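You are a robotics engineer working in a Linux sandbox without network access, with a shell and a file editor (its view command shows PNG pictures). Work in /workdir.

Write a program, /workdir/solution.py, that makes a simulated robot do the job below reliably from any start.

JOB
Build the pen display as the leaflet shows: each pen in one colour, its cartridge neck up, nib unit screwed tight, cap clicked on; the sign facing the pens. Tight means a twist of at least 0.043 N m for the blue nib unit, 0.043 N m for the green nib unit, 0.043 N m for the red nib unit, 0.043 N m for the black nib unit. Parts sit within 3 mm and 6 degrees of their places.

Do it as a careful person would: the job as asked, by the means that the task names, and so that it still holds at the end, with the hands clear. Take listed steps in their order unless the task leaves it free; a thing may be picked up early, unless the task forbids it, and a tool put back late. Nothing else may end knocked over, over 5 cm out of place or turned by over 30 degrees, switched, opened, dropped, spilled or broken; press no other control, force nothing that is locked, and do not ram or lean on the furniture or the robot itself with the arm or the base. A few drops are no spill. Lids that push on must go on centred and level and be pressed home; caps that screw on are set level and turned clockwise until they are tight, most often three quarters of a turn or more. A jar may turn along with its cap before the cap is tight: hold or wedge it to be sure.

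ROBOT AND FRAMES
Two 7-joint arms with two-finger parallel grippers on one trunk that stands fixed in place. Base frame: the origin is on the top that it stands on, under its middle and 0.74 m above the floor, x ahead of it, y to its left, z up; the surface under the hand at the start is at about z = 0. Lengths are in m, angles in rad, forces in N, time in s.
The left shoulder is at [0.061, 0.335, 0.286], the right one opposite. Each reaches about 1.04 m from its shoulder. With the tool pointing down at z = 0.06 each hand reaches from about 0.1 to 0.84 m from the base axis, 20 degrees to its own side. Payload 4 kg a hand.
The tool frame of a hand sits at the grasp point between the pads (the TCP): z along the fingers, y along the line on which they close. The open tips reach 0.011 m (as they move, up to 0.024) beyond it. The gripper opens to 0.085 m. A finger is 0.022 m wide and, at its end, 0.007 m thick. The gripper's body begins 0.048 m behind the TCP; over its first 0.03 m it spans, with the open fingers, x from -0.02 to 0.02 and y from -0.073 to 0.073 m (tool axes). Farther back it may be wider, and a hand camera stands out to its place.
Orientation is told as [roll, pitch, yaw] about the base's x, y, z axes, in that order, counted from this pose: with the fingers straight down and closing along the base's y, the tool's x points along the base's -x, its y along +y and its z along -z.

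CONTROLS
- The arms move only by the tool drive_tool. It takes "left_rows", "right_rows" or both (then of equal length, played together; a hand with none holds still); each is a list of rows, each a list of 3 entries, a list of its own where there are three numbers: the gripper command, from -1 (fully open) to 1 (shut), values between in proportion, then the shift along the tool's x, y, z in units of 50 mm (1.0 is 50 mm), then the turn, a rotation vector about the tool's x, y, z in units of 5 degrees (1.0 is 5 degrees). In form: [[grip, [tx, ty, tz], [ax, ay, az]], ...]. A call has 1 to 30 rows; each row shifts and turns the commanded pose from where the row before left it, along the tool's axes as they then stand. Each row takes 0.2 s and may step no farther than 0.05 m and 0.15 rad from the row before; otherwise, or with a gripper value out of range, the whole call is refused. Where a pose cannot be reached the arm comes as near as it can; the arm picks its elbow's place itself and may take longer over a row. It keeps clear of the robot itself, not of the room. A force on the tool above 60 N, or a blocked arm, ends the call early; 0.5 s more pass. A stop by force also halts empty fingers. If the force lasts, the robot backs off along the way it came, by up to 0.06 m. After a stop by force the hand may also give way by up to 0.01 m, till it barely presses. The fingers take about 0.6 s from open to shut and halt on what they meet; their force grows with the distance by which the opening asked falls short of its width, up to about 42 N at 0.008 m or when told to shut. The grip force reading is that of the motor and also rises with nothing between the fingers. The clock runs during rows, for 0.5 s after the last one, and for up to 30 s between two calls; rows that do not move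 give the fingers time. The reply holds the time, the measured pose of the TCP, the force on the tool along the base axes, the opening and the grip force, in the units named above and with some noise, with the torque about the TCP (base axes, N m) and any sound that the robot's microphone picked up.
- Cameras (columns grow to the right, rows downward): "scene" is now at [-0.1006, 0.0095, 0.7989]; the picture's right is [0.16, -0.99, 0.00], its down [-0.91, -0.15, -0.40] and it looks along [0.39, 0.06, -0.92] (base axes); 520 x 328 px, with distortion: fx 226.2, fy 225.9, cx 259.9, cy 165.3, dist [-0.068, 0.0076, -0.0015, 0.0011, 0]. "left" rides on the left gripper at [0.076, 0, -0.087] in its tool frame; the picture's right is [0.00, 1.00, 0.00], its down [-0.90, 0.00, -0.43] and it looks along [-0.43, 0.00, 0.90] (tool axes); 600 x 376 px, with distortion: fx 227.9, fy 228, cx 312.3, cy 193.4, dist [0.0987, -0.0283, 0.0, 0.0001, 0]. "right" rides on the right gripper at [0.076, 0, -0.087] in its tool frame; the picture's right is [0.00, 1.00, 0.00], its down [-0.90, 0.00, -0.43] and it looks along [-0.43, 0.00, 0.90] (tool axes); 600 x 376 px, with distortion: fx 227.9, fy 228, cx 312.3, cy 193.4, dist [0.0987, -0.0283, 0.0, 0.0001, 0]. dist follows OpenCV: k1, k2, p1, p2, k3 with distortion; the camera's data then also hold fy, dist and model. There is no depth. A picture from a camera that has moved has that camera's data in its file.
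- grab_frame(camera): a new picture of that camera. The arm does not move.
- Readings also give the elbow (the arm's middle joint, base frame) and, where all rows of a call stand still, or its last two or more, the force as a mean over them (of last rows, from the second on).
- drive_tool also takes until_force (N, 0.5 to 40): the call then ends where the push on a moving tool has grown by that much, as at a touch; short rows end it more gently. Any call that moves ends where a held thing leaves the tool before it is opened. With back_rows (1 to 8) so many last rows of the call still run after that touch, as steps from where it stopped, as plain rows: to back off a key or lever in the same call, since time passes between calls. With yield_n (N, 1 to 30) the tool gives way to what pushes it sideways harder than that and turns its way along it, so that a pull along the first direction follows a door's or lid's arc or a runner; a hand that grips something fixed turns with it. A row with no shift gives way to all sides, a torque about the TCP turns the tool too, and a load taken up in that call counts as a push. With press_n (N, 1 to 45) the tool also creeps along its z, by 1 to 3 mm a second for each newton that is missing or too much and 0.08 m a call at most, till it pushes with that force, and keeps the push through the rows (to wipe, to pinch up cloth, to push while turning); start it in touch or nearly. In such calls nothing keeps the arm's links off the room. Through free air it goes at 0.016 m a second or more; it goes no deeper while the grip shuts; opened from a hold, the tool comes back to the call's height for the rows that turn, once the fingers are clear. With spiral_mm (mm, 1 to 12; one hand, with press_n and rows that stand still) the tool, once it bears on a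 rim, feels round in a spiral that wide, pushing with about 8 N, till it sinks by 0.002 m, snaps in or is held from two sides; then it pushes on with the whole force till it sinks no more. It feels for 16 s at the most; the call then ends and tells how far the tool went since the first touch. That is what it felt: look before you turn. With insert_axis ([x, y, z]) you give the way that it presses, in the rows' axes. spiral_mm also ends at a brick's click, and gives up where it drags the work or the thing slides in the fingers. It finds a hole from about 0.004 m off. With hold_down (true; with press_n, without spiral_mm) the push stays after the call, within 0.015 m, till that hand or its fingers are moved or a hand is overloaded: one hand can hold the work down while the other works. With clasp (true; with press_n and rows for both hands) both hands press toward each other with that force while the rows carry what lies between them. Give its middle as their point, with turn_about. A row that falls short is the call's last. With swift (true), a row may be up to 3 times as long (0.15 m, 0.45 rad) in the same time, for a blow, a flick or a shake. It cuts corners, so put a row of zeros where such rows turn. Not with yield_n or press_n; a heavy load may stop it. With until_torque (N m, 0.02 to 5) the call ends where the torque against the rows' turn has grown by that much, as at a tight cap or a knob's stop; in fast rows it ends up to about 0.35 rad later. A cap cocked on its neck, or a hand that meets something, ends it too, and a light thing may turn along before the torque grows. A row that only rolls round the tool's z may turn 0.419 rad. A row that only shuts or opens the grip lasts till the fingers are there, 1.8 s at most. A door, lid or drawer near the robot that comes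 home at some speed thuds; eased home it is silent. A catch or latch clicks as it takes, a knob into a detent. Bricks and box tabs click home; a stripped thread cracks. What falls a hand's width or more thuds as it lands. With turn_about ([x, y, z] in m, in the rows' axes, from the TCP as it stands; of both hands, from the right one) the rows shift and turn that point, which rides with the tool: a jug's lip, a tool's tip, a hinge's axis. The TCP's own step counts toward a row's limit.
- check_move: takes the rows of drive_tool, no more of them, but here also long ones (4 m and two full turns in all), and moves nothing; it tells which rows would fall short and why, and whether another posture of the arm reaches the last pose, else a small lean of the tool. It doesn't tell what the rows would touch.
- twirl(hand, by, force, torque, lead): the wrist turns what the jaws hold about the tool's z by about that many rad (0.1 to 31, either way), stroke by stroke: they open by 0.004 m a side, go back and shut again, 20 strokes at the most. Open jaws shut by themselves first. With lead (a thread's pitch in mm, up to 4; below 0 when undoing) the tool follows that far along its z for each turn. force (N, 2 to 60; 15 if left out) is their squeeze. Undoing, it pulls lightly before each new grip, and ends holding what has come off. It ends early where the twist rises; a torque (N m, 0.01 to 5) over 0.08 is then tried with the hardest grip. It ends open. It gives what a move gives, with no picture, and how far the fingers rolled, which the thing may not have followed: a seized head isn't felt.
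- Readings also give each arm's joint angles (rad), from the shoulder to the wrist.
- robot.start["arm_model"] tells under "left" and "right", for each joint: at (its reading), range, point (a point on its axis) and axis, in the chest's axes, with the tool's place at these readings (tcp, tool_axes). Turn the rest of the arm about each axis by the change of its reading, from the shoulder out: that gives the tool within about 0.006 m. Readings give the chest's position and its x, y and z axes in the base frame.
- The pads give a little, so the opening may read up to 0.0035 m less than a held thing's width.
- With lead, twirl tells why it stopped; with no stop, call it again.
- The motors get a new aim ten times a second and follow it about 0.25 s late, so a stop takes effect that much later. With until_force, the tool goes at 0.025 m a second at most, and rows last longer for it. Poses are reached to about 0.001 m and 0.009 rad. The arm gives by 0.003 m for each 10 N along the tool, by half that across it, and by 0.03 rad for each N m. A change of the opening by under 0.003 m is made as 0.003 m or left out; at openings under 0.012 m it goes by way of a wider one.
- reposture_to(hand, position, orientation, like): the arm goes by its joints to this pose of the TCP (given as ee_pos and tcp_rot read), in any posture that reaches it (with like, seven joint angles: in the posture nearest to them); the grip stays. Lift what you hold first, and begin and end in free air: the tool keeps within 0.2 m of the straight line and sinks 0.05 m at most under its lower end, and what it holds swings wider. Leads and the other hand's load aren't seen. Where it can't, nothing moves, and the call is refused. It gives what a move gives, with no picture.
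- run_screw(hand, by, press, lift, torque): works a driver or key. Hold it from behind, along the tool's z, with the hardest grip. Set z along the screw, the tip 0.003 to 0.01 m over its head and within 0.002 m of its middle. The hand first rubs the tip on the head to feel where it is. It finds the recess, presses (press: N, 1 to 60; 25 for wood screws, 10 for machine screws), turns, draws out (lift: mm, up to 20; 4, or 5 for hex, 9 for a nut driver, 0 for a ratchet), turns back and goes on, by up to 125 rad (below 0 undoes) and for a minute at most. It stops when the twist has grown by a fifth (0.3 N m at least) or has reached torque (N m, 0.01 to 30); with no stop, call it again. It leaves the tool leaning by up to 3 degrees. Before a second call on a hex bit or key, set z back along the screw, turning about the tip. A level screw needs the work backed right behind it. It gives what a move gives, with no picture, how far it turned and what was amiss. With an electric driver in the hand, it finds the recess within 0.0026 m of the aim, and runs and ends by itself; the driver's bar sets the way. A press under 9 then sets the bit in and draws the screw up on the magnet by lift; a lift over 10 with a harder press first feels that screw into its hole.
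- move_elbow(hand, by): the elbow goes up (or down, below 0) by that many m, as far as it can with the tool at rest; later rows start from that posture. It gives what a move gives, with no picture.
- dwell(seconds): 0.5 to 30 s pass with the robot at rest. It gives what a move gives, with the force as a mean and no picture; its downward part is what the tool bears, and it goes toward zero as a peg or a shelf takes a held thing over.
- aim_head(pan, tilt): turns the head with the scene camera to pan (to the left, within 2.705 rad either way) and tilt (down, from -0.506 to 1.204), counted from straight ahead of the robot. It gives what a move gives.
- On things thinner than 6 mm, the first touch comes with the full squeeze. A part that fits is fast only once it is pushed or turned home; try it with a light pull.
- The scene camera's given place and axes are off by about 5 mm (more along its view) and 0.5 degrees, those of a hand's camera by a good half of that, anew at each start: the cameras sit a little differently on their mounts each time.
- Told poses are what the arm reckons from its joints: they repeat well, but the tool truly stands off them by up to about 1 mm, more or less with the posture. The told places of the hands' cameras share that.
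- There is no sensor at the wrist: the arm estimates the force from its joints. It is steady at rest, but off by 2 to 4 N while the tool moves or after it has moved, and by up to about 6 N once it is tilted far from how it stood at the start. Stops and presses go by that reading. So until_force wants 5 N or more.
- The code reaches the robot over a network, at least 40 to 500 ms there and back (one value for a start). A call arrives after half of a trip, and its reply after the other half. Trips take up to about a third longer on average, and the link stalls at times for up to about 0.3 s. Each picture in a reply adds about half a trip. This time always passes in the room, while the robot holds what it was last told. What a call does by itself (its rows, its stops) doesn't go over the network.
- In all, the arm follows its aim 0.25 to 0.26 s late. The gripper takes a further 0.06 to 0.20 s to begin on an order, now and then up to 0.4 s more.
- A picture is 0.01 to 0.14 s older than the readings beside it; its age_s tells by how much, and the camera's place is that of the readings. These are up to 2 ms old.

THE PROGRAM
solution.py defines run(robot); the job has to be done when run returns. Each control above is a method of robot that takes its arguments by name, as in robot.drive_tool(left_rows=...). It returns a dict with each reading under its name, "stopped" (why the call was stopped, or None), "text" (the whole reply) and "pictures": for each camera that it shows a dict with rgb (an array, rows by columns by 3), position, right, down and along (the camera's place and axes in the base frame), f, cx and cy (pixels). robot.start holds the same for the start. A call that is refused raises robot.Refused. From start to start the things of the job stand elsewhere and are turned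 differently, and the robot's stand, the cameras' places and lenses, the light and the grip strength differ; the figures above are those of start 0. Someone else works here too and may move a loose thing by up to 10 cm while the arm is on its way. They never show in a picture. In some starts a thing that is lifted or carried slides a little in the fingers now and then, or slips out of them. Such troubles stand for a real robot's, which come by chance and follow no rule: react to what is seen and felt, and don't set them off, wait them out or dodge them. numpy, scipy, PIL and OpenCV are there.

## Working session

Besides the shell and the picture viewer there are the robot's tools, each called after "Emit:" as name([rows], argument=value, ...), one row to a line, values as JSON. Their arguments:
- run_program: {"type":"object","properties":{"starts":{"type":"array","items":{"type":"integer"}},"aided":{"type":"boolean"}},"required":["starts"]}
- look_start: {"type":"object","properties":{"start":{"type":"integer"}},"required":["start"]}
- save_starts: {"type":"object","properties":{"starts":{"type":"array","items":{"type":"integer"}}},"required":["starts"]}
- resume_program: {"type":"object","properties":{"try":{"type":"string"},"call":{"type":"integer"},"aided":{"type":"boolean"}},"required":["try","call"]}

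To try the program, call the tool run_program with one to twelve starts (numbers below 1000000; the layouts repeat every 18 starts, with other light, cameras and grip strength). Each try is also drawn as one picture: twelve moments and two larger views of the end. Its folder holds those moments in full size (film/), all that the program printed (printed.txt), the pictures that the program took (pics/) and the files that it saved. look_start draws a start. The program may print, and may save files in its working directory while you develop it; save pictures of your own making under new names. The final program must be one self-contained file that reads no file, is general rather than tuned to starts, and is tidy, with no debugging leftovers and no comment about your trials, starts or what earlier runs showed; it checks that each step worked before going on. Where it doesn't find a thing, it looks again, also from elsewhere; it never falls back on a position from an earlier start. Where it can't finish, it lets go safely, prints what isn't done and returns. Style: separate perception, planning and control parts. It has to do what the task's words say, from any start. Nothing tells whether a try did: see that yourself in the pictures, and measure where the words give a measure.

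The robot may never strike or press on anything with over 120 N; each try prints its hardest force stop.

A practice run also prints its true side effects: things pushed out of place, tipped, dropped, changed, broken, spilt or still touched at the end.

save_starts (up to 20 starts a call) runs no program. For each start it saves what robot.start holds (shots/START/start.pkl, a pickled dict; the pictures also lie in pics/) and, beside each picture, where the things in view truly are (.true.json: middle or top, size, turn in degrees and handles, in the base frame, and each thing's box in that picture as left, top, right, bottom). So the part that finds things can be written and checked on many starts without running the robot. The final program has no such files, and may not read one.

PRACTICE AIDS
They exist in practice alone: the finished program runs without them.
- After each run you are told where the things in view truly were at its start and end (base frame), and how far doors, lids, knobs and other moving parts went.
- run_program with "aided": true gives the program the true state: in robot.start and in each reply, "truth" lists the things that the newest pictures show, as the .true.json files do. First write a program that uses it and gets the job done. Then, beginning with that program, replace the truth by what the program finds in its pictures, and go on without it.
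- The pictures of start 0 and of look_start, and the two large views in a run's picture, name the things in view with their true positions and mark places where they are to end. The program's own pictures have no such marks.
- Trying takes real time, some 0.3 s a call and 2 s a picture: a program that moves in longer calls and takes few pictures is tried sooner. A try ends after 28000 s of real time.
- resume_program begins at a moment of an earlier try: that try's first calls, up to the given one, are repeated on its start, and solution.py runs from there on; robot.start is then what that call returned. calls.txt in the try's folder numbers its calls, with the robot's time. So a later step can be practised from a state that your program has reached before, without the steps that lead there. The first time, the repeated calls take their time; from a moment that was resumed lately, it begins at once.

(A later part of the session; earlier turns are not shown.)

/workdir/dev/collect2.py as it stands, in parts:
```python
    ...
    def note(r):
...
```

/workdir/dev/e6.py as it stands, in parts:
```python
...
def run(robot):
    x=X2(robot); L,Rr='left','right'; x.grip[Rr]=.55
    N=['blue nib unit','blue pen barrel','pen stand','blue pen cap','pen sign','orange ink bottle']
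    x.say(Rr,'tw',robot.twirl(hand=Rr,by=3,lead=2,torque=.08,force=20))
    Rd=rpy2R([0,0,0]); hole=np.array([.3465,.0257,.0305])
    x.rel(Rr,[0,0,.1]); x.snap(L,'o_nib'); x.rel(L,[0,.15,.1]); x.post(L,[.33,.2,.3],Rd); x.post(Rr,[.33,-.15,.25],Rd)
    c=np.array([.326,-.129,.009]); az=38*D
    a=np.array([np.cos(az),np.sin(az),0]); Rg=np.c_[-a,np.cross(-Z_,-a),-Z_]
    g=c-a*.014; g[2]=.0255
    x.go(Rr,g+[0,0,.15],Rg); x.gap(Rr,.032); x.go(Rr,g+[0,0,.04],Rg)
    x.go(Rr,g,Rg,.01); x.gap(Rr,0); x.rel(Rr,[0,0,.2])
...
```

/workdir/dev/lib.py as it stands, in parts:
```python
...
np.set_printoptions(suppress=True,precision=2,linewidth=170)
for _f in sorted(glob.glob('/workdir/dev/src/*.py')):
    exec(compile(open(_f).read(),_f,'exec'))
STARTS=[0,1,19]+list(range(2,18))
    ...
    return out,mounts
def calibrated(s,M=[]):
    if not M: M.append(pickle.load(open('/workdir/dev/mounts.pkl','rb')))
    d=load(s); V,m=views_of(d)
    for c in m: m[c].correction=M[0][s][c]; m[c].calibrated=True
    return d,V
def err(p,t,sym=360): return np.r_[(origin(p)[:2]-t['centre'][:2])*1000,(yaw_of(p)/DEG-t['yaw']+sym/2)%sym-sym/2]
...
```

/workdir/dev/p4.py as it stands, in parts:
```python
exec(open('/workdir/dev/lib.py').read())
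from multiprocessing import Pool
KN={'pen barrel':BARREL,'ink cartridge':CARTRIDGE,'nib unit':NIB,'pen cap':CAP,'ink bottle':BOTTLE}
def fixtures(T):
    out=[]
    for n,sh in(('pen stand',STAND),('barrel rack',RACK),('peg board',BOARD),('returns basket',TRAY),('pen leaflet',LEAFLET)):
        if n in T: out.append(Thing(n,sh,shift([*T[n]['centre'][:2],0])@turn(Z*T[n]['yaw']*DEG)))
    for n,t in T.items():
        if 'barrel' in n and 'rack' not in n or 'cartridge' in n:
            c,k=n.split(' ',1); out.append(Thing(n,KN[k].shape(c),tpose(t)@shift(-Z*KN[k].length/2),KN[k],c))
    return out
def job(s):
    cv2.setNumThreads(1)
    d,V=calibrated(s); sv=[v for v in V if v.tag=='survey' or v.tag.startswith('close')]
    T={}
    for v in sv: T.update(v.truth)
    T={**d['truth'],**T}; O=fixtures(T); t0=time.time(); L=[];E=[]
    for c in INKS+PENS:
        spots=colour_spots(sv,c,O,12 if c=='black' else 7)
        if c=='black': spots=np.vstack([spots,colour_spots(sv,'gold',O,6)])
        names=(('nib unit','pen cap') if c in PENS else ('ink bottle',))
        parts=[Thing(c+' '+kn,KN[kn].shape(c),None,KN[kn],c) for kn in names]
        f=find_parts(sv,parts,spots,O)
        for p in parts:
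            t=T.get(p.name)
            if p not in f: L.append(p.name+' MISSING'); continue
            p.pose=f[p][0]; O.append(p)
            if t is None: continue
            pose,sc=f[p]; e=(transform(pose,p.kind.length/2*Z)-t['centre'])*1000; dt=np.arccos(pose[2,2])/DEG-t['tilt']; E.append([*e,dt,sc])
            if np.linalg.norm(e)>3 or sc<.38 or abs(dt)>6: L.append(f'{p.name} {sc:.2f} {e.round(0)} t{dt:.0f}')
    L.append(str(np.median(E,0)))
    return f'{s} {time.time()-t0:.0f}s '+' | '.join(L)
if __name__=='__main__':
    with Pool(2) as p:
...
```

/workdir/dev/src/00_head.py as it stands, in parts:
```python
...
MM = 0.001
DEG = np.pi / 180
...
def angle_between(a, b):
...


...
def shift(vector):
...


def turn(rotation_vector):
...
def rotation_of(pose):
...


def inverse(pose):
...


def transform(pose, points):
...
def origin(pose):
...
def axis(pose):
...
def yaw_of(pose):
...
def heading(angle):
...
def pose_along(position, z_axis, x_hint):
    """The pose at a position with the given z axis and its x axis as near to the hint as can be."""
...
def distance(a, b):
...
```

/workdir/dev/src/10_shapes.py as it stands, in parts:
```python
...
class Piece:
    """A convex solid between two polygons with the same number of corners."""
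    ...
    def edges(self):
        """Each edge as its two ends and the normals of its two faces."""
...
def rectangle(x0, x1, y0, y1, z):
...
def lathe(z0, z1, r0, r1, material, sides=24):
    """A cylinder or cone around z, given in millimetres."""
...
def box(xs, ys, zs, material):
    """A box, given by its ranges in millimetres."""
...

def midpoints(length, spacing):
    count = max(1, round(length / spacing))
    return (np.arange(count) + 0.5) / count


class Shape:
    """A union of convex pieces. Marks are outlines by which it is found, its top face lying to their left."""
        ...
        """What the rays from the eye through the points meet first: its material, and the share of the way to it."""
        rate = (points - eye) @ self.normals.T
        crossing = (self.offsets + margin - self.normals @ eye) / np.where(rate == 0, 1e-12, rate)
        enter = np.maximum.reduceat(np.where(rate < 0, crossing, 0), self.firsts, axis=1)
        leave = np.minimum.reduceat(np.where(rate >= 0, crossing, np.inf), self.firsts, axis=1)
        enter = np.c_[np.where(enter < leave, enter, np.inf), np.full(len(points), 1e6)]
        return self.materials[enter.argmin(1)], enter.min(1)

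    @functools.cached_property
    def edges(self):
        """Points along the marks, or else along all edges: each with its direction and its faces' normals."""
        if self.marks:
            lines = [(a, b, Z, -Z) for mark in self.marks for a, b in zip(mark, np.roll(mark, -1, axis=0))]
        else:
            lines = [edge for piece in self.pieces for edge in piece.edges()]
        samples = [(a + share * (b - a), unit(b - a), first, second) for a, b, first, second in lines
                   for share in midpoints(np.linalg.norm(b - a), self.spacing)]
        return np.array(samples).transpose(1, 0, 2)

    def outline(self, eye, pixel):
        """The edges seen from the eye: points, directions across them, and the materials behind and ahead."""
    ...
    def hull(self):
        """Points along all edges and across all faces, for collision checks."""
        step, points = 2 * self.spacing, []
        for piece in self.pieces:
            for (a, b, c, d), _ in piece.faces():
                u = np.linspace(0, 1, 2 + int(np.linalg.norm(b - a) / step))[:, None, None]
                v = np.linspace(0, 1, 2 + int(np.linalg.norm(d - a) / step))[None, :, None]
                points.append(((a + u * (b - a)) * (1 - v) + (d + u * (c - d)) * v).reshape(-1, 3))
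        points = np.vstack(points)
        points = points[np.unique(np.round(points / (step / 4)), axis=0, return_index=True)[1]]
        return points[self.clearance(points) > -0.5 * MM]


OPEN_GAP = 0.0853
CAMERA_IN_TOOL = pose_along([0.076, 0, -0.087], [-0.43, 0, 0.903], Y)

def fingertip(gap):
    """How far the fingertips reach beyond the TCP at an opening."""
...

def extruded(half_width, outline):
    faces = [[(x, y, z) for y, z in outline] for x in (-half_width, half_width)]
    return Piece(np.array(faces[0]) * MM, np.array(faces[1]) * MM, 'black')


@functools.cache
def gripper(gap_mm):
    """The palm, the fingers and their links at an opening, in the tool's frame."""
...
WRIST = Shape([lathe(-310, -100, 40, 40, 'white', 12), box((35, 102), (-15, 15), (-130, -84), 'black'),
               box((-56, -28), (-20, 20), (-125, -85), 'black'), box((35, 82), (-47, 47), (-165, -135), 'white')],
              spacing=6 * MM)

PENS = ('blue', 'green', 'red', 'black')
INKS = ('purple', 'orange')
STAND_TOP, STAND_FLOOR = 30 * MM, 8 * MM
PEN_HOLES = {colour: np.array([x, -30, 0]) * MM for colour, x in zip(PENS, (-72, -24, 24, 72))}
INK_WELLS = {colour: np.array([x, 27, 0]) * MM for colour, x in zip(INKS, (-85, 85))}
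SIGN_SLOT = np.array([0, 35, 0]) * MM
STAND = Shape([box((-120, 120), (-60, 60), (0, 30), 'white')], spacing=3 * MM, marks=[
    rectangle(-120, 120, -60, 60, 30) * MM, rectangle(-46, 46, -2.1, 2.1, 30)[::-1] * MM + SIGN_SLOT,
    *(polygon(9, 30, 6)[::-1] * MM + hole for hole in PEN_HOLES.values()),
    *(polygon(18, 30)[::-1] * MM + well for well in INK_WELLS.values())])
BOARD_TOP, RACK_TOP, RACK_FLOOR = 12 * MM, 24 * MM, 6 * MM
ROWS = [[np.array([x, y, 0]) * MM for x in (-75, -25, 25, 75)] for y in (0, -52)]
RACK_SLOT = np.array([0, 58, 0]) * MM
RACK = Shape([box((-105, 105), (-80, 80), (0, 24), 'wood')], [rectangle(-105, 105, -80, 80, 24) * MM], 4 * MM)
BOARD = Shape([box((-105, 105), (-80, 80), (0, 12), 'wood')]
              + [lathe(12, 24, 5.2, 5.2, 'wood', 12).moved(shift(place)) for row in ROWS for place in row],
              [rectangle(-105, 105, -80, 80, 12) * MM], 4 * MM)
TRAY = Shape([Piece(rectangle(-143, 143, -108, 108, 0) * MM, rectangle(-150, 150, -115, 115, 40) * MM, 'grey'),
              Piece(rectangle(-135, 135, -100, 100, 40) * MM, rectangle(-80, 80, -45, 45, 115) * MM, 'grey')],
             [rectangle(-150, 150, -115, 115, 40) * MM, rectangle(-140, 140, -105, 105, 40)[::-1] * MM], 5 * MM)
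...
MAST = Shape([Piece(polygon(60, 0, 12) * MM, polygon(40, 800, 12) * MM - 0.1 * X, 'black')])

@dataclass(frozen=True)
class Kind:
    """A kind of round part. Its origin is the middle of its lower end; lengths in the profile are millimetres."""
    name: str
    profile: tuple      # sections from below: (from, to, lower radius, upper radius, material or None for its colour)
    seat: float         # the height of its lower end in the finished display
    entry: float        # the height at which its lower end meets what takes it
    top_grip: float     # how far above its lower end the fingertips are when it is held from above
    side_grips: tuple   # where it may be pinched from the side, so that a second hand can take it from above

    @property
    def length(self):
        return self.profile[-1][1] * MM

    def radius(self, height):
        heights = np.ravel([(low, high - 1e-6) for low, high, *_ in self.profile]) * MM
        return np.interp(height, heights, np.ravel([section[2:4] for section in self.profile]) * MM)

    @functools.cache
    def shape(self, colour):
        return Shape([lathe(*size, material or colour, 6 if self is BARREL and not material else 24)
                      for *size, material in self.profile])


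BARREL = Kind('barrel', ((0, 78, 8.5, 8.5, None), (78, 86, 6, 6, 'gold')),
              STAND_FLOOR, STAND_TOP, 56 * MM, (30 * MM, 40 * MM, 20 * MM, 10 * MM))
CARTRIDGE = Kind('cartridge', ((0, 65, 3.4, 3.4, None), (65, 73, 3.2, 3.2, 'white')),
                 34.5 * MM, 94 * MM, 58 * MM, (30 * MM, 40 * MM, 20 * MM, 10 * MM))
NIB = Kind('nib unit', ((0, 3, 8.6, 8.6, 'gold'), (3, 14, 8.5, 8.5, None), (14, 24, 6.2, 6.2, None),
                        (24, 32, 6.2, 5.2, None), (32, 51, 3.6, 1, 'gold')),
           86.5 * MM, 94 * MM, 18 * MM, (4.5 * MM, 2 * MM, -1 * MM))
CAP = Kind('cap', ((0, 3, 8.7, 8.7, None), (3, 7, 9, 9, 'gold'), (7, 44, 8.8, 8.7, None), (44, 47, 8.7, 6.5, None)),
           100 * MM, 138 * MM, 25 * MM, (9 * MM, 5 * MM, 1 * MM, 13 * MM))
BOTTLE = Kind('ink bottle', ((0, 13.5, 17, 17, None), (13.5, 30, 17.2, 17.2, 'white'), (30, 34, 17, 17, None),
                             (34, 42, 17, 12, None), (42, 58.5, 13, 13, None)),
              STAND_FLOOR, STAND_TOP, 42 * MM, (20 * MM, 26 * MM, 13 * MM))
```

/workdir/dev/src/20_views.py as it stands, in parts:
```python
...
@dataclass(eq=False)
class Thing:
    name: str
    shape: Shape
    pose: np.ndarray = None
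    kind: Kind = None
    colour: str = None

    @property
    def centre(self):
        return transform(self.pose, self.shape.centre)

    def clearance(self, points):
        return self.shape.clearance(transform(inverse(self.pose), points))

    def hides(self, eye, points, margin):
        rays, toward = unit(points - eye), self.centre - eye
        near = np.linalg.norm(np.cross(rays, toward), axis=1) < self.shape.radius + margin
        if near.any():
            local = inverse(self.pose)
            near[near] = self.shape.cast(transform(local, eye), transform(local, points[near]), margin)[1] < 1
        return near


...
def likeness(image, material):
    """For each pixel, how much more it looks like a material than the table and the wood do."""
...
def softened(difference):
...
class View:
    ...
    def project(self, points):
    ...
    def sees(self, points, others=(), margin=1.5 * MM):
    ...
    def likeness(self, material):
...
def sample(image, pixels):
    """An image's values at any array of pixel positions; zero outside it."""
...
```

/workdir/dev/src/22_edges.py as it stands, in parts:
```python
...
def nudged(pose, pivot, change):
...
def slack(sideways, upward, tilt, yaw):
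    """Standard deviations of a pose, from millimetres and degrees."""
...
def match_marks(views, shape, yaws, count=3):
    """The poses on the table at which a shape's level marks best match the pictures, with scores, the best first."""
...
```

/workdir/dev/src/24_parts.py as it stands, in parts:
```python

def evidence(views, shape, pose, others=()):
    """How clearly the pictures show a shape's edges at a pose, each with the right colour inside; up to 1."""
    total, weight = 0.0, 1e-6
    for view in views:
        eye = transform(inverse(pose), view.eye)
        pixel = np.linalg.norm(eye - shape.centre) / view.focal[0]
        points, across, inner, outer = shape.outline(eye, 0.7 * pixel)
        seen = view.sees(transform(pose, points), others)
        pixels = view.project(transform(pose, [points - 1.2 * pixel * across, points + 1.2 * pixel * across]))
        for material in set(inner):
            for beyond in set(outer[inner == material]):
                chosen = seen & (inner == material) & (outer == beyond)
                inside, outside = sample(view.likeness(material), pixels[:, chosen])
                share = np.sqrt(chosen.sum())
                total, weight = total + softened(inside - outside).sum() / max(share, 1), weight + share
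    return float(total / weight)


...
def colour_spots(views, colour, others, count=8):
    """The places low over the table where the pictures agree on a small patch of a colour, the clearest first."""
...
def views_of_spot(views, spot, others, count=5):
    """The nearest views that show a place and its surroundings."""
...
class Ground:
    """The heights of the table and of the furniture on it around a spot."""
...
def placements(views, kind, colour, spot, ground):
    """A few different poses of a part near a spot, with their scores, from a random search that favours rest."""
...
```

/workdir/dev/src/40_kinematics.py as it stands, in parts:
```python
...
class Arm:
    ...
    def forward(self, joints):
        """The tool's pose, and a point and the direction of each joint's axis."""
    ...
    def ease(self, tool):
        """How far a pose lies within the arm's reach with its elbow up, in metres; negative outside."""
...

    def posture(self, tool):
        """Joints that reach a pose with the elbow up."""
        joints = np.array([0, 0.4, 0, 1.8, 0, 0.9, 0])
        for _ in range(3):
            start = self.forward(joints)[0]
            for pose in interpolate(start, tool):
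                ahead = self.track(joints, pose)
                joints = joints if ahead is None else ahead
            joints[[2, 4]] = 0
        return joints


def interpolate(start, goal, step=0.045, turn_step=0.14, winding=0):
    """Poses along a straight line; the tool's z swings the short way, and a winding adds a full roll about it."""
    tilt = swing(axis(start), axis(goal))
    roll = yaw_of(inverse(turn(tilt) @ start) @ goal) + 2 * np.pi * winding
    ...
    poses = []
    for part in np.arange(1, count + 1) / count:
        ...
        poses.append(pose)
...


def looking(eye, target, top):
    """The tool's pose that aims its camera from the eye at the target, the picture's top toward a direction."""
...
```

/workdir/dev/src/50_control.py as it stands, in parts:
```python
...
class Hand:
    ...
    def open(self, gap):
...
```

```bash
cd /workdir; python - <<'E'
p='dev/src/10_shapes.py'; s=open(p).read()
s=s.replace('''    @functools.cached_property
    def hull(self):
        """Points along all edges and across all faces, for collision checks."""
        step, points = 2 * self.spacing, []
''','''    @functools.cache
    def hull(self, step):
        """Points along all edges and across all faces, for collision checks."""
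        points = []
''').replace("np.round(points / (step / 4))","np.round(points / (step / 3))")
s=s.replace("""box((35, 82), (-47, 47), (-165, -135), 'white')],
              spacing=6 * MM)""","""box((35, 82), (-47, 47), (-165, -135), 'white')])
LIMB = Shape([lathe(0, 420, 50, 50, 'white', 12)])""")
a=s.index("TRAY = Shape"); b=s.index("MAST = ")
s=s[:a]+'''TRAY = Shape([Piece(rectangle(-146, 146, -111, 111, 0) * MM, rectangle(-152, 152, -117, 117, 44) * MM, 'grey'),
              Piece(rectangle(-135, 135, -100, 100, 44) * MM, rectangle(-80, 80, -45, 45, 115) * MM, 'grey')],
             [rectangle(-152, 152, -117, 117, 44) * MM, rectangle(-145, 145, -110, 110, 44)[::-1] * MM], 5 * MM)
LEANING = shift([0, -0.0965, 0.003]) @ turn(X * 54 * DEG)
LEAFLET = Shape([extruded(210, [(-97, 0), (97, 0), (95, 266), (-97, 3)], 'white')], spacing=5 * MM, marks=[
    transform(LEANING, rectangle(-210, 210, 0, 325, 0) * MM),
    transform(LEANING, rectangle(31, 177, 12, 77, 0)[::-1] * MM)])
'''+s[b:]
s=s.replace('''def extruded(half_width, outline):
    faces = [[(x, y, z) for y, z in outline] for x in (-half_width, half_width)]
    return Piece(np.array(faces[0]) * MM, np.array(faces[1]) * MM, 'black')


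''','')
s=s.replace('''def midpoints(''','''def extruded(half_width, outline, material='black'):
    """A prism along x, given by its outline in millimetres."""
    return Piece(*(np.array([(x, y, z) for y, z in outline]) * MM for x in (-half_width, half_width)), material)


def midpoints(''')
a=s.index("@dataclass(frozen=True)")
s=s[:a]+'''@dataclass(frozen=True)
class Kind:
    """A kind of part. Its origin is the middle of its lower end; lengths in the profile are millimetres."""
    name: str
    colours: tuple
    profile: tuple      # sections from below: (from, to, lower radius, upper radius, material or None for its colour)
    seat: float         # the height of its lower end in the finished display
    entry: float        # the height at which its lower end meets what takes it
    top_grip: float     # how far above its lower end the fingertips are when it is held from above
    flats: int = 0      # how many flat sides it has, one of them toward +x; none if it is round

    @property
    def length(self):
        return self.profile[-1][1] * MM

    def radius(self, height):
        heights = np.ravel([(low, high - 1e-6) for low, high, *_ in self.profile]) * MM
        return np.interp(height, heights, np.ravel([section[2:4] for section in self.profile]) * MM)

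    def width(self, low, high):
        """Its greatest thickness between two heights."""
        return 2 * self.radius(np.linspace(low, high, 20)).max()

    @functools.cache
    def shape(self, colour):
        if self is SIGN:
            return Shape([box((-1.5, 1.3), (-45, 45), (0, 110), 'white'), box((1.3, 1.5), (-45, 45), (0, 110), colour)])
        return Shape([lathe(*size, material or colour, 24 if material or not self.flats else self.flats)
                      for *size, material in self.profile])


BARREL = Kind('barrel', PENS, ((0, 78, 8.5, 8.5, None), (78, 86, 6, 6, 'gold')), STAND_FLOOR, STAND_TOP, 56 * MM, 6)
CARTRIDGE = Kind('cartridge', PENS, ((0, 65, 3.4, 3.4, None), (65, 73, 3.2, 3.2, 'white')), 34.5 * MM, 94 * MM, 58 * MM)
NIB = Kind('nib unit', PENS, ((0, 3, 8.6, 8.6, 'gold'), (3, 14, 8.5, 8.5, None), (14, 24, 6.2, 6.2, None),
                              (24, 32, 6.2, 5.2, None), (32, 51, 3.6, 1, 'gold')), 86.5 * MM, 107.5 * MM, 18 * MM)
CAP = Kind('cap', PENS, ((0, 3, 8.7, 8.7, None), (3, 7, 9, 9, 'gold'), (7, 44, 8.8, 8.7, None),
                         (44, 47, 8.7, 6.5, None)), 100 * MM, 138 * MM, 25 * MM)
BOTTLE = Kind('ink bottle', INKS, ((0, 13.5, 17, 17, None), (13.5, 30, 17.2, 17.2, 'white'), (30, 34, 17, 17, None),
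                                   (34, 42, 17, 12, None), (42, 58.5, 13, 13, None)), STAND_FLOOR, STAND_TOP, 43 * MM)
SIGN = Kind('sign', ('teal',), ((0, 110, 1.5, 1.5, None),), STAND_FLOOR, STAND_TOP, 85 * MM, 2)
LEAFLET_STEPS = (BARREL, CARTRIDGE, NIB, CAP, BOTTLE, SIGN)
'''
s=s.replace("CAMERA_IN_TOOL = pose_along([0.076, 0, -0.087]","CAMERA_IN_TOOL = pose_along([0.076, 0, -0.087]")
open(p,'w').write(s)

p='dev/src/20_views.py'; s=open(p).read()
a=s.index("class Thing"); b=s.index("    @property\n    def centre")
s=s[:a]+'''class Thing:
    """A thing in the room. Its place is its pose on what carries it, if anything does; None while it isn't known."""
    name: str
    shape: Shape
    place: np.ndarray = None
    carrier: object = None
    kind: Kind = None
    colour: str = None

    @property
    def pose(self):
        return self.place if self.carrier is None else self.carrier.pose @ self.place

    def put(self, pose, carrier=None):
        self.place, self.carrier = pose if carrier is None else inverse(carrier.pose) @ pose, carrier

'''+s[b:]
open(p,'w').write(s)

p='dev/src/24_parts.py'; s=open(p).read()
s=s.replace('''    total, weight = 0.0, 1e-6
''','''    total, weight, whole = 0.0, 0.0, 1e-6
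''').replace('''                chosen = seen & (inner == material) & (outer == beyond)
                inside, outside = sample(view.likeness(material), pixels[:, chosen])
                share = np.sqrt(chosen.sum())
                total, weight = total + softened(inside - outside).sum() / max(share, 1), weight + share
    return float(total / weight)
''','''                group = (inner == material) & (outer == beyond)
                inside, outside = sample(view.likeness(material), pixels[:, group & seen])
                size = np.sqrt(group.sum())
                total += softened(inside - outside).sum() / size
                weight, whole = weight + len(inside) / size, whole + size
    return float(total / max(weight, least_seen * whole))
''').replace("def evidence(views, shape, pose, others=()):","def evidence(views, shape, pose, others=(), least_seen=0.5):")
s=s[:s.index("LOOSE = ")]
s+='''LYING, STANDING = slack(2, 1, 4, 6), slack(2, 0.7, 1, 4)
FAINT, CLEAR = 0.25, 0.5


def pen_colour(views, part, pose):
    """The pen colour that the pictures show along the middle of a part."""
    heights = [low + share * (high - low) for low, high, *_, material in part.kind.profile if not material
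               for share in midpoints(high - low, 3)]
    points = transform(pose, np.outer(heights, Z) * MM)
    seen = np.vstack([sample(view.image, view.project(points)) for view in views])
    leads = {colour: np.percentile(likeness(seen, colour), 65) for colour in PENS if colour != 'black'}
    return max({**leads, 'black': 0.06}.items(), key=lambda item: item[1])[0]


def weighed(views, part, pose, sigmas, others, reaches=(2, 1.5)):
    """A pose of a part fitted to the pictures, and a score up to 1 for how clearly it is seen there."""
    pose = fit(views, part.shape, pose, sigmas, others, reaches)[0]
    score = evidence(views, part.shape, pose, others)
    return pose, score * (0.4 if part.colour in PENS and pen_colour(views, part, pose) != part.colour else 1)


def match_part(views, part, spot, others):
    """The best pose for a loose part near a spot, and its score."""
    options = placements(views, part.kind, part.colour, spot, Ground(spot, others))
    matches = [(options[0][0], 0.0)]
    for pose, rough in options:
        upright = axis(pose)[2] > np.cos(12 * DEG)
        if rough > max(0.1, options[0][1] - (0.3 if upright else 0.15)):
            start = shift(origin(pose) + (axis(pose) - Z) * part.kind.length / 2) if upright else pose
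            pose, score = weighed(views, part, start, STANDING if upright else LYING, others)
            matches.append((pose, score if upright else min(score + 0.1, 0.7 * score + 0.3 * rough)))
    return max(matches, key=lambda match: match[1])


def overlap(part, pose, other, other_pose):
    """Whether two parts at these poses would run through each other."""
    core = transform(pose, np.outer(np.linspace(0.1, 0.9, 9), part.kind.length * Z))
    return other.shape.clearance(transform(inverse(other_pose), core)).min() < 1 * MM


def share_out(options):
    """The best choice among the matches of several parts in which no two of them overlap."""
    lists = [[(None, FAINT, None)] + sorted(matches, key=lambda match: -match[1])[:4] for matches in options.values()]
    for choice in sorted(itertools.product(*lists), key=lambda choice: -sum(match[1] for match in choice)):
        found = {part: match for part, match in zip(options, choice) if match[0] is not None}
        if not any(overlap(a, found[a][0], b, found[b][0]) for a, b in itertools.combinations(found, 2)):
            return found
    return {}
'''
open(p,'w').write(s)

p='dev/src/40_kinematics.py'; s=open(p).read()
a=s.index("\n    def posture"); b=s.index("\n\ndef interpolate")
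s=s[:a]+s[b:]
open(p,'w').write(s)
E
cat > dev/src/28_scene.py <<'E'


FACING_ROBOT = np.arange(-130, -49, 2) * DEG
LEAST_MATCH = {STAND: 0.36, LEAFLET: 0.45, RACK: 0.45, BOARD: 0.4, TRAY: 0.12}
ANY_HEIGHT = slack(8, 4, 0.3, 3)


class Scene:
    """What is known of the things on the table. A part that the stand carries is in its place in the display."""

    def __init__(self):
        self.stand, self.leaflet, self.rack, self.board, self.tray = self.furniture = [
            Thing('stand', STAND), Thing('leaflet', LEAFLET), Thing('rack', RACK), Thing('peg board', BOARD),
            Thing('tray', TRAY)]
        self.parts = [Thing(f'{colour} {kind.name}', kind.shape(colour), kind=kind, colour=colour)
                      for kind in LEAFLET_STEPS for colour in kind.colours]
        self.things = self.furniture + self.parts + [Thing('mast', MAST, np.eye(4))]

    def known(self, *besides):
        return [thing for thing in self.things if thing.place is not None and thing not in besides]

    def loose(self):
        """The parts that are known to lie or stand about."""
        return [part for part in self.parts if part.place is not None and part.carrier is None]

    def part(self, kind, colour):
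        return next(part for part in self.parts if part.kind is kind and part.colour == colour)

    def seat(self, part):
        """Where a part belongs. A pen is built up on its barrel, as that stands in its hole."""
        if part.kind in (CARTRIDGE, NIB, CAP):
            return self.part(BARREL, part.colour).pose @ shift(Z * (part.kind.seat - STAND_FLOOR))
        if part.kind is SIGN:
            return self.stand.pose @ shift(SIGN_SLOT + STAND_FLOOR * Z) @ turn(-90 * DEG * Z)
        return self.stand.pose @ shift({**PEN_HOLES, **INK_WELLS}[part.colour] + STAND_FLOOR * Z)

    def find_furniture(self, thing, views):
        """Looks for a piece of furniture anywhere in the views, or near where it was."""
        yaws = np.arange(0, 360, 3) * DEG if thing is self.stand else FACING_ROBOT
        rivals = [other for other in self.known(thing) if other in self.furniture]
        for pose, score in match_marks(views, thing.shape, yaws, 4):
            if (score > LEAST_MATCH[thing.shape] and all(distance(pose, other.pose) > 0.1 for other in rivals)
                    and (thing.place is None or distance(pose, thing.pose) < 0.16)):
                thing.put(fit(views, thing.shape, pose, ON_TABLE, self.known(thing))[0])
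                return True
        return False

    def follow(self, thing, views):
        """Corrects the pose of a piece of furniture by new views; False if they don't show it."""
        others, sigmas = self.known(thing), ANY_HEIGHT if thing is self.stand else ON_TABLE
        level = shift(origin(thing.pose) * [1, 1, 0]) @ turn(Z * yaw_of(thing.pose))
        pose, agreeing = fit(views, thing.shape, level, sigmas, others, (5, 3, 2, 1.5, 1.5))
        if agreeing < 0.5 and self.find_furniture(thing, views):
            pose, agreeing = fit(views, thing.shape, thing.pose, sigmas, others)
        note('follow', thing.name, agreeing, (origin(pose) - origin(level)) / MM)  # DEV
        if agreeing >= 0.5:
            thing.put(pose)
        return agreeing >= 0.5

    def calibrate(self, mount, views):
        """Calibrates a camera on the stand; False, with nothing changed, unless the views then agree on its pose."""
        before, pose, others = mount.correction, self.stand.pose, self.known(self.stand)
        for reaches in ((10, 8, 6, 4, 2.5, 1.5, 1.5), (4, 2.5, 1.5, 1.5), (2, 1.5)):
            showing = [view for view in views if view.sees(transform(pose, STAND.edges[0])).mean() > 0.55]
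            fits = {view: fit([view], STAND, pose, slack(8, 6, 0.4, 3), others, reaches) for view in showing}
            stands = {view: stand for view, (stand, agreeing) in fits.items() if agreeing > 0.55}
            if len(stands) < 3:
                break
            pose = calibrate(mount, list(stands), list(stands.values()))
        spread = max((distance(stand, pose) for stand in stands.values()), default=0)
        note('calibrate', len(stands), len(showing), spread / MM, origin(mount.correction) / MM)  # DEV
        if len(stands) < 3 or spread > 2 * MM:
            mount.correction = before
            return False
        mount.calibrated = True
        self.stand.put(pose)
        return True

    def usual_places(self, part):
        """The poses in which such a part is kept, each with what carries it there."""
        if part.kind is SIGN:
            places = [shift(RACK_SLOT + RACK_FLOOR * Z) @ turn(side * 90 * DEG * Z) for side in (-1, 1)]
        elif part.kind in (BARREL, CARTRIDGE):
            places = [shift(hole + RACK_FLOOR * Z) for hole in ROWS[part.kind is CARTRIDGE]]
        else:
            places = [shift(peg + BOARD_TOP * Z) for row in ROWS for peg in row] if part.kind is CAP else []
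            return [(self.board.pose @ place, None) for place in places if self.board.place is not None]
        return [(self.rack.pose @ place, self.rack) for place in places if self.rack.place is not None]

    def find(self, parts, views, anywhere=True):
        """Looks for parts where they are kept and, if asked, all over the table. Black comes last: shadows mimic it."""
        for part in parts:
            part.put(None)
        for colour in (*INKS, *SIGN.colours, *PENS):
            options, others = {part: [] for part in parts if part.colour == colour}, self.known()
            for part, matches in options.items():
                for pose, carrier in self.usual_places(part):
                    near = views_of_spot(views, transform(pose, part.kind.length * Z), others)
                    if len(near) > 1 and not any(overlap(part, pose, other, other.pose) for other in others if other.kind):
                        matches.append((*weighed(near, part, pose, STANDING, others, (3, 2, 1.5)), carrier))
            found = share_out(options)
            for spot in self.spots(views, colour) if anywhere and options and SIGN.colours != (colour,) else ():
                if len(found) == len(options) and min(match[1] for match in found.values()) > CLEAR:
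                    break
                near = views_of_spot(views, spot, others)
                for part, matches in options.items() if len(near) > 1 else ():
                    matches.append((*match_part(near, part, spot, others), None))
                found = share_out(options)
            for part, (pose, score, carrier) in found.items():
                note('found', part.name, score, part_error(part, pose))  # DEV
                part.put(pose, carrier)

    def spots(self, views, colour):
        if colour != 'black':
            return colour_spots(views, colour, self.known(), 8)
        black, gold = (colour_spots(views, name, self.known(), 16) for name in ('black', 'gold'))
        return np.vstack([black[:6], gold[:6], black[6:]])

    def confirm(self, part, views):
        """Corrects the pose of a part by near views; forgets it and gives False if the last one doesn't show it."""
        others = self.known(part)
        if part.carrier or part.kind.flats and axis(part.pose)[2] > 0.9:
            pose, score = weighed(views, part, part.pose, STANDING, others, (4, 2.5, 1.5))
        else:
            pose, score = match_part(views, part, part.centre, others)
        there = score > FAINT and evidence(views[-1:], part.shape, pose, others, 0.3) > 0.15
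        note('confirm', part.name, score, there, part_error(part, pose))  # DEV
        part.put(pose if there else None, part.carrier if there else None)
        return there

    def review(self, centre, views, besides):
        """Brings up to date what lies around a place that the views show."""
        for thing in (self.stand, self.rack, self.board):
            if thing.place is not None and thing.clearance(centre[None])[0] < 0.04:
                self.follow(thing, views)
        moved = []
        for part in self.loose():
            others = self.known(part)
            if part is not besides and np.linalg.norm(part.centre - centre) < 0.09 and all(
                    view.sees(part.centre[None], others)[0] for view in views):
                if weighed(views, part, part.pose, LYING, others)[1] < 0.2:
                    moved.append(part)
        self.find(moved, views)

    def seated(self, part, views):
        """The pose in which the views show a part at its seat or standing higher in it; None if they don't."""
        others, seat = self.known(part), self.seat(part)
        raised = np.arange(0, part.kind.entry - part.kind.seat + 1 * MM, 4 * MM) if len(views) > 1 else [0]
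        matches = [(pose := fit(views, part.shape, seat @ shift(Z * height), slack(0.5, 3, 1, 1), others)[0],
                    evidence(views, part.shape, pose, others, 0.25) - 0.03 * (height > 0)) for height in raised]
        pose, score = max(matches, key=lambda match: match[1])
        note('seated', part.name, score, origin(inverse(seat) @ pose) / MM, angle_between(axis(pose), Z) / DEG)  # DEV
        return pose if score > FAINT else None


def fit_held(view, part, tool, sigmas):
    """The place of a part in the fingers of a tool as a view shows it, and its score; slides are looked for."""
    random, best = np.random.default_rng(0), (part.place, -1.0)
    for attempt in range(30):
        start = nudged(part.place, np.zeros(3), random.normal(0, 2 * sigmas) * (attempt > 0))
        place = fit([view], part.shape, start, sigmas, reaches=(6, 4, 2.5, 1.5, 1.5), frames=[tool])[0]
        score = evidence([view], part.shape, tool @ place, least_seen=0.15) - 0.05 * (attempt > 0)
        best = max(best, (place, score), key=lambda match: match[1])
        if best[1] > 0.4:
            break
    return best
E
cat > dev/src/42_routes.py <<'E'


MARGIN = 12 * MM
TRAVEL_FLOOR = 80 * MM


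@functools.cache
def tool_points(gap_mm, fine):
    """Points all over the gripper and the wrist, in the tool's frame; if fine, they lie densely on the fingers."""
    fingers = gripper(gap_mm).hull(3 * MM) if fine else np.zeros((0, 3))
    return np.vstack([fingers[fingers[:, 2] > -10 * MM], gripper(gap_mm).hull(14 * MM), WRIST.hull(25 * MM)])


def swept(poses, points):
    return np.vstack([transform(pose, points) for pose in poses])


def clearance(points, things, reach):
    """The least distance of the points from the things, but no more than the reach."""
    low, high = points.min(0), points.max(0)
    for thing in things:
        centre = thing.centre
        if np.linalg.norm(centre - np.clip(centre, low, high)) < thing.shape.radius + reach:
            local = transform(inverse(thing.pose), points)
            near = np.all((local > thing.shape.low - reach) & (local < thing.shape.high + reach), axis=1)
            reach = thing.shape.clearance(local[near]).min(initial=reach)
    return reach


def arm_things(hand):
    """A hand's gripper and arm as obstacles."""
    shoulder, elbow, wrist = hand.arm.forward(hand.joints)[1][[1, 3, 5]]
    return [Thing('gripper', gripper(round(hand.gap / MM)), hand.pose), Thing('wrist', WRIST, hand.pose),
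            *(Thing('limb', LIMB, pose_along(a, b - a, X + Y)) for a, b in ((shoulder, elbow), (elbow, wrist)))]


def ways(start, goal, home):
    """Paths between two poses, the shortest first: straight, over the top, or by the arm's home, each way round."""
    paths = []
    for winding in (0, 1, -1):
        paths.append(interpolate(start, goal, winding=winding))
        for height in (0.15, 0.2, 0.26, 0.33):
            top, over = (shift(Z * max(0, height - origin(pose)[2])) @ pose for pose in (start, goal))
            if distance(start, top) + distance(goal, over) > 0.015:
                paths.append(joined(start, top) + interpolate(top, over, winding=winding) + joined(over, goal))
        for there in (0, 1, -1):
            paths.append(joined(start, top) + interpolate(top, home, winding=there)
                         + interpolate(home, over, winding=winding) + joined(over, goal))
    return sorted(paths, key=len)


def joined(start, goal):
    return interpolate(start, goal, 0.04) if distance(start, goal) > 1 * MM else []


def plan_route(hand, goal, then, things):
    """The cost and the poses of a free way to a goal from which the arm can go on through some more poses."""
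    start, rival = hand.pose, arm_things(hand.other)
    body = tool_points(round(hand.gap / MM), False)
    if hand.held:
        body = np.vstack([body, transform(hand.held.place, hand.held.shape.hull(14 * MM))])
    if clearance(transform(goal, body), things + rival, MARGIN) < MARGIN:
        return None
    onward = [pose for a, b in zip([goal, *then], then) for pose in interpolate(a, b)]
    best = None
    for path in ways(start, goal, hand.home):
        if best and len(path) > best[0]:
            break
        dense = [pose for a, b in zip([start] + path, path) for pose in interpolate(a, b, 0.024, 0.1)]
        rising = [np.abs(pose - start)[:2].max() < 1e-6 and pose[2, 3] > start[2, 3] for pose in dense]
        dense = dense[rising.index(False) if False in rising else -1:]
        midway = [pose for pose in dense if min(np.hypot(*(pose - end)[:2, 3]) for end in (start, goal)) > 0.04]
        if midway and swept(midway, body)[:, 2].min() < TRAVEL_FLOOR:
            continue
        postures = hand.arm.follow(hand.joints, path + onward)
        if postures is None or clearance(swept(dense, body), things + rival, MARGIN) < MARGIN * 0.8:
            continue
        limbs = np.vstack([np.linspace(*hand.arm.forward(joints)[1][[3, 5]], 6) for joints in postures[::3]])
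        if clearance(limbs, things + rival, 0.06) == 0.06:
            strain = np.abs(postures[len(path) - 1][[0, 2, 4]]).max()
            cost = len(path) + 20 * max(hand.arm.lean(postures[-1]) - 0.3, 0) + 25 * max(strain - 1.3, 0)
            best = min(best or (cost, path), (cost, path), key=lambda route: route[0])
    return best


def awkwardness(hand, tool):
    """A rough cost of going to a pose; infinite where the arm can't take it with its elbow up."""
    outward = origin(tool) - hand.arm.hand * axis(tool) - hand.arm.shoulder
    roll = angle_between(outward * [1, 1, 0], tool[:3, 0] * [1, 1, 0])
    if hand.arm.ease(tool) < 0 or roll > 165 * DEG:
        return np.inf
    return (0.4 * np.linalg.norm(rotation_of(inverse(hand.pose) @ tool)) + 1.5 * max(roll - 120 * DEG, 0)
            + 20 * max(0.04 - hand.arm.ease(tool), 0))


def outlooks(hand, target, things, height, seen_from=()):
    """Poses from which a hand's camera sees a place from above, from another side than before; the best first."""
    options = []
    for side, lean, more in itertools.product(np.arange(0, 360, 30) * DEG, (0.07, 0.02), (0, 0.05, 0.1)):
        eye = target + lean * heading(side) + (height + more) * Z
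        tool = looking(eye, target, heading(side))
        hidden = any(thing.hides(eye, target[None] + 0.01 * Z, 0)[0] for thing in things
                     if thing.clearance(target[None])[0] > 5 * MM)
        alike = max((0.1 - np.linalg.norm((eye - other)[:2]) for other in seen_from), default=0)
        options.append((awkwardness(hand, tool) + 20 * more + 10 * (0.07 - lean) + 3 * hidden + 50 * max(alike, 0), tool))
    return [tool for cost, tool in sorted(options, key=lambda option: option[0]) if cost < np.inf]
E
cat > dev/src/44_grasps.py <<'E'


STAND_OFF = 75 * MM
STATION = np.array([0.33, 0, 0.26])


@dataclass(frozen=True, eq=False)
class Grip:
    """A way to hold a part: the tool's pose in the part's frame, and a cost for how far it is from the best way."""
    cost: float
    tool: np.ndarray
    width: float
    opening: float
    useful: bool = True     # whether it can be set into its seat this way, or taken over by the other hand


def top_grip(kind, extra=0.0, yaw=0.0):
    """The tool's pose over a part's upper end, the fingers closing along a direction, and the width that they meet."""
    height = kind.top_grip + extra
    width = kind.width(height, kind.length)
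    return pose_along(Z * (height + fingertip(width)), -Z, heading(yaw + np.pi / 2)), width


def yaws_of(kind):
    return np.linspace(0, 2 * np.pi, kind.flats or 12, endpoint=False)


def upright_in_hand(place):
    return axis(place)[2] < -np.cos(25 * DEG)


def takeover(kind, place, gap):
    """The other hand's pose, in the holding tool's frame, for taking a part by its upper end; None without room."""
    holder = [Thing('gripper', gripper(round(gap / MM)), np.eye(4)), Thing('wrist', WRIST, np.eye(4))]
    for extra in np.array([0, 2, 4, 6]) * MM:
        tool, width = top_grip(kind, extra, np.pi / 2)
        tool = pose_along(origin(place), axis(place), Y) @ tool
        poses = [tool @ shift(-Z * back) for back in (0, 0.02)]
        points = np.vstack([swept(poses, tool_points(round(width / MM) + more, True)) for more in (0, 14)])
        if clearance(points, holder, 2.5 * MM) > 2.4 * MM:
            return tool
    return None


@functools.cache
def top_grips(kind):
    return [Grip(extra / 4 + (spare < 12), *top_grip(kind, extra * MM, yaw),
                 kind.width(kind.top_grip, kind.length) + spare * MM)
            for extra, yaw, spare in itertools.product((0, 4), yaws_of(kind), (14, 8))]


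@functools.cache
def side_grips(kind):
    """The ways to pinch a part from the side, its frame's x pointing down. The best leave its upper end free."""
    grips, best = [], min(kind.top_grip - 14 * MM, kind.length / 2)
    heights = best + np.array([0, -3, -6, -10, -16, 3, 8, 14, 20, 27]) * MM
    for height, pitch, depth, flip in itertools.product(heights, (0, 15, -15, 30, -30), (6, 3.5, 1.5), (1, -1)):
        width = kind.width(height - 11 * MM, height + 11 * MM)
        if not -3 * MM < height < kind.length - 3 * MM or (depth == 1.5) != (width < 8 * MM) or width < 6 * MM:
            continue
        tool = (pose_along(Z * height, X, flip * Z) @ turn(Y * pitch * DEG)
                @ shift(Z * (depth * MM - fingertip(width))))
        useful = takeover(kind, inverse(tool), width) is not None
        cost = abs(height - best) / (10 * MM) + abs(pitch) / 20 + (depth == 3.5) + 10 * (not useful)
        for roll, spare, aside in itertools.product((0, 15, -15, 30, -30), (16, 11, 7), (0, 2.5, -2.5)):
            if spare > 7 or not aside:
                grips.append(Grip(cost + abs(roll) / 15 + (16 - spare) / 6 + abs(aside) / 3,
                                  turn(Z * roll * DEG) @ tool @ shift(Y * aside * MM), width, width + spare * MM, useful))
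    return grips


def room_for(tool, grip, things):
    """How far the fingers stay from other things as they come in and close, up to 4 mm."""
    wide, shut = (tool_points(round(gap / MM), True) for gap in (grip.opening, grip.width))
    room = 4 * MM
    for points, back in ((wide, 0), (shut, 0), (wide, 0.012), (wide, 0.03), (wide, 0.05)):
        points = transform(tool @ shift(-Z * back), points)
        room = clearance(points, things, min(room, points[:, 2].min() + 1.5 * MM))
        if room < -2 * MM:
            break
    return room


def plan_grasps(hands, part, things, tried=(), least_room=0.5 * MM):
    """The best few ways to pick a part up, the best first, each as its cost, hand, tool pose and grip."""
    pose = part.pose
    options = [(grip, pose @ grip.tool) for grip in top_grips(part.kind)]
    if axis(pose)[2] < 0.8 and part.kind is not SIGN:
        lying = pose_along(origin(pose), axis(pose), -Z)
        options += [(grip, lying @ grip.tool) for grip in side_grips(part.kind)]
    options = [(grip.cost + max(np.arccos(-tool[2, 2]) / DEG - 15, 0) / 15, grip, tool)
               for grip, tool in options if tool[2, 2] < -np.cos(50 * DEG)]
    near = [thing for thing in things if np.linalg.norm(thing.centre - part.centre) < thing.shape.radius + 0.3]
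    found = []
    for cost, grip, tool in sorted(options, key=lambda option: option[0]):
        if len(found) > 5 and cost > found[5][0]:
            break
        room = room_for(tool, grip, near)
        if room < least_room:
            continue
        cost += 1.2 * (4 - room / MM) + 3 * sum(np.abs(tool - other)[:3, :3].max() < 0.2 and distance(tool, other) < 0.008
                                              for other in tried)
        for hand in hands:
            total = (cost + 20 * max(-hand.side * origin(tool)[1], 0)
                     + max(awkwardness(hand, tool @ shift(-Z * back)) for back in (0, STAND_OFF)))
            if total < np.inf:
                found = sorted(found + [(total, hand, tool, grip)], key=lambda grasp: grasp[0])
    return found[:12]


def gripped(part, tool, gap):
    """A part's place in the fingers once they have closed on it, which centres it and turns its flats to them."""
    place = inverse(tool) @ part.pose
    result = pose_along(origin(place) * [1, 0, 1], axis(place) * [1, 0, 1], Y if place[1, 0] > 0 else -Y)
    on_corners = part.kind is BARREL and gap > 18 * MM
    return result @ turn(Z * 30 * DEG * on_corners)


def offering(hand):
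    """The pose in which a hand holds its part out at the station, for the other hand to see or to take."""
    along = axis(hand.held.place)
    if upright_in_hand(hand.held.place):
        pose = pose_along(STATION, [0, -hand.side, -1], X)
    else:
        lean = np.arccos(-along[2]) / 2
        inward = np.array([0, -hand.side * np.sin(lean), -np.cos(lean)])
        pose = pose_along(STATION, inward, np.sign(along[0]) * Z)
    return pose @ shift(-origin(hand.held.place))


def seatings(hand, seat, things):
    """The turns about its seat's axis with which a held part can be set in, the best first."""
    part, options = hand.held, []
    points = tool_points(round(hand.gap / MM) + 12, True)
    for yaw in [0.0] if part.kind is SIGN else yaws_of(part.kind):
        tool = seat @ turn(Z * yaw) @ inverse(part.place)
        room = clearance(transform(tool, points), things, 20 * MM)
        cost = max(awkwardness(hand, shift(Z * rise) @ tool) for rise in (0, 0.08)) + (20 - room / MM) / 8
        if room > 2 * MM and cost < np.inf:
            options.append((cost, yaw))
    return [yaw for _, yaw in sorted(options)]


def free_places(hand, things):
    """Poses of the tool that bring its part to rest on a clear bit of the table, the nearest first."""
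    part = hand.held
    along = Z if upright_in_hand(part.place) else X
    level = pose_along(np.zeros(3), along, Y) @ inverse(pose_along(origin(part.place), axis(part.place), Y))
    level = level if level[2, 2] < 0 else turn(X * np.pi) @ level
    hull = transform(level @ part.place, part.shape.hull(4 * MM))
    level = shift(-np.r_[hull.mean(0)[:2], hull[:, 2].min()]) @ level
    spots = np.mgrid[0.16:0.45:0.02, -0.5:0.51:0.02, :1].reshape(3, -1).T
    room = np.min([thing.clearance(spots + 0.005 * Z) for thing in things], axis=0)
    costs = np.linalg.norm(spots - origin(hand.pose), axis=1) + 20 * np.maximum(0.075 - room, 0)
    tools = [shift(spot) @ turn(Z * yaw) @ level for spot in spots[np.argsort(costs)[:24:3]] for yaw in yaws_of(CAP)[::2]]
    body = np.vstack([tool_points(round(hand.gap / MM) + 12, False), transform(part.place, part.shape.hull(4 * MM))])
    return [tool for tool in tools if awkwardness(hand, tool) < 2 and clearance(transform(tool, body), things, 0.01) > 0.005]
E
python - <<'E'
p='/workdir/dev/lib.py'; s=open(p).read()
s=s.replace("for _f in sorted","def note(*a): print(*[round(x,2) if isinstance(x,float) else x for x in a]) if VERB else None\nVERB=False\ndef part_error(part,pose): return ''\nfor _f in sorted",1)
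open(p,'w').write(s)
E
cat > dev/g1.py <<'E'
exec(open('/workdir/dev/lib.py').read())
from multiprocessing import Pool
KN={BARREL:'pen barrel',CARTRIDGE:'ink cartridge',NIB:'nib unit',CAP:'pen cap',BOTTLE:'ink bottle'}
def tname(p): return 'pen sign' if p.kind is SIGN else p.colour+' '+KN[p.kind]
def build(s):
    d,V=calibrated(s); sv=[v for v in V if v.tag=='survey']; al=[v for v in V if v.tag=='survey' or v.tag.startswith('close')]
    T={}
    for v in al: T.update(v.truth)
    T={**d['truth'],**T}; sc=Scene(); L=[]
    for th,n in zip(sc.furniture,('pen stand','pen leaflet','barrel rack','peg board','returns basket')):
        ok=sc.find_furniture(th,sv)
        e=err(th.pose,T[n]) if ok else None
        if not ok or abs(e).max()>3: L.append(f'{th.name} {e}')
    sc.find([p for p in sc.parts if p.kind in(BARREL,CARTRIDGE,SIGN)],sv,False)
    sc.find([p for p in sc.parts if p.place is None],al)
    for p in sc.parts:
        if p.place is None: L.append(p.name+' MISSING'); continue
        if tname(p) in T:
            e=(p.centre-T[tname(p)]['centre'])*1000
            if np.linalg.norm(e)>3.5: L.append(f'{p.name} {e}')
    return d,sc,L
def job(s):
    cv2.setNumThreads(1); t0=time.time(); d,sc,L=build(s)
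    pickle.dump({t.name:t.pose for t in sc.known()},open(f'/workdir/dev/scene{s}.pkl','wb'))
    return f'{s} {time.time()-t0:.0f}s '+' | '.join(L)
if __name__=='__main__':
    with Pool(2) as p:
        for r in p.imap(job,[int(a) for a in sys.argv[1:]] or STARTS): print(r)
E
export OMP_NUM_THREADS=1 OPENBLAS_NUM_THREADS=1; python dev/g1.py
```

```text
0 24s tray [-4.45  0.08 -0.21]
1 24s green cartridge MISSING
19 24s green cartridge MISSING
2 25s leaflet [1.64 3.58 0.17] | tray [-1.01  3.34  0.33] | blue cartridge MISSING | green cartridge MISSING | red cartridge [-2.32 -2.95 -0.48] | black cartridge [ -1.89 -51.35  -1.07] | black nib unit [3.81 0.7  2.33]
3 24s tray [-3.05  4.3  -0.16] | green cartridge MISSING
4 23s leaflet [ 0.5  -5.59 -0.24] | tray None
5 24s leaflet [ 0.06  3.46 -0.34] | tray [-3.09  2.32 -0.05]
6 20s tray [-231.12   -2.25   -0.2 ] | green cartridge MISSING | green nib unit MISSING | red nib unit MISSING | blue cap MISSING | red cap MISSING | purple ink bottle MISSING
7 27s tray [-230.96  -22.04    0.06] | green cartridge MISSING | red nib unit MISSING | black nib unit [155.52 390.07 -12.6 ] | green cap MISSING | red cap MISSING | purple ink bottle MISSING | orange ink bottle MISSING
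8 30s peg board [3.07 0.06 0.14] | tray [0.02 3.19 0.16]
9 23s green cartridge MISSING
10 24s tray [-2.08  3.19  0.25]
11 26s tray [-233.35   -1.65   -0.14] | green cartridge MISSING | red nib unit MISSING | purple ink bottle MISSING | teal sign [-2.18  1.77  2.14]
12 24s green cartridge MISSING | purple ink bottle [-64.7    3.16   0.69]
13 25s tray [-4.11  2.72  0.01] | green cartridge MISSING
14 27s stand [-24.64 -18.71  -0.9 ] | tray [-71.83 302.04  -1.73] | green nib unit MISSING | black nib unit MISSING | black cap [ 5.8  -4.62  0.33] | orange ink bottle MISSING
15 22s green cartridge MISSING
16 30s green cartridge MISSING
17 26s tray [-230.46   -2.5    -0.32] | green cartridge MISSING | blue nib unit MISSING | red nib unit MISSING | black nib unit [ 10.68 182.69 -10.89] | green cap MISSING | red cap MISSING | black cap [ 68.17 123.44  42.26] | purple ink bottle MISSING
```

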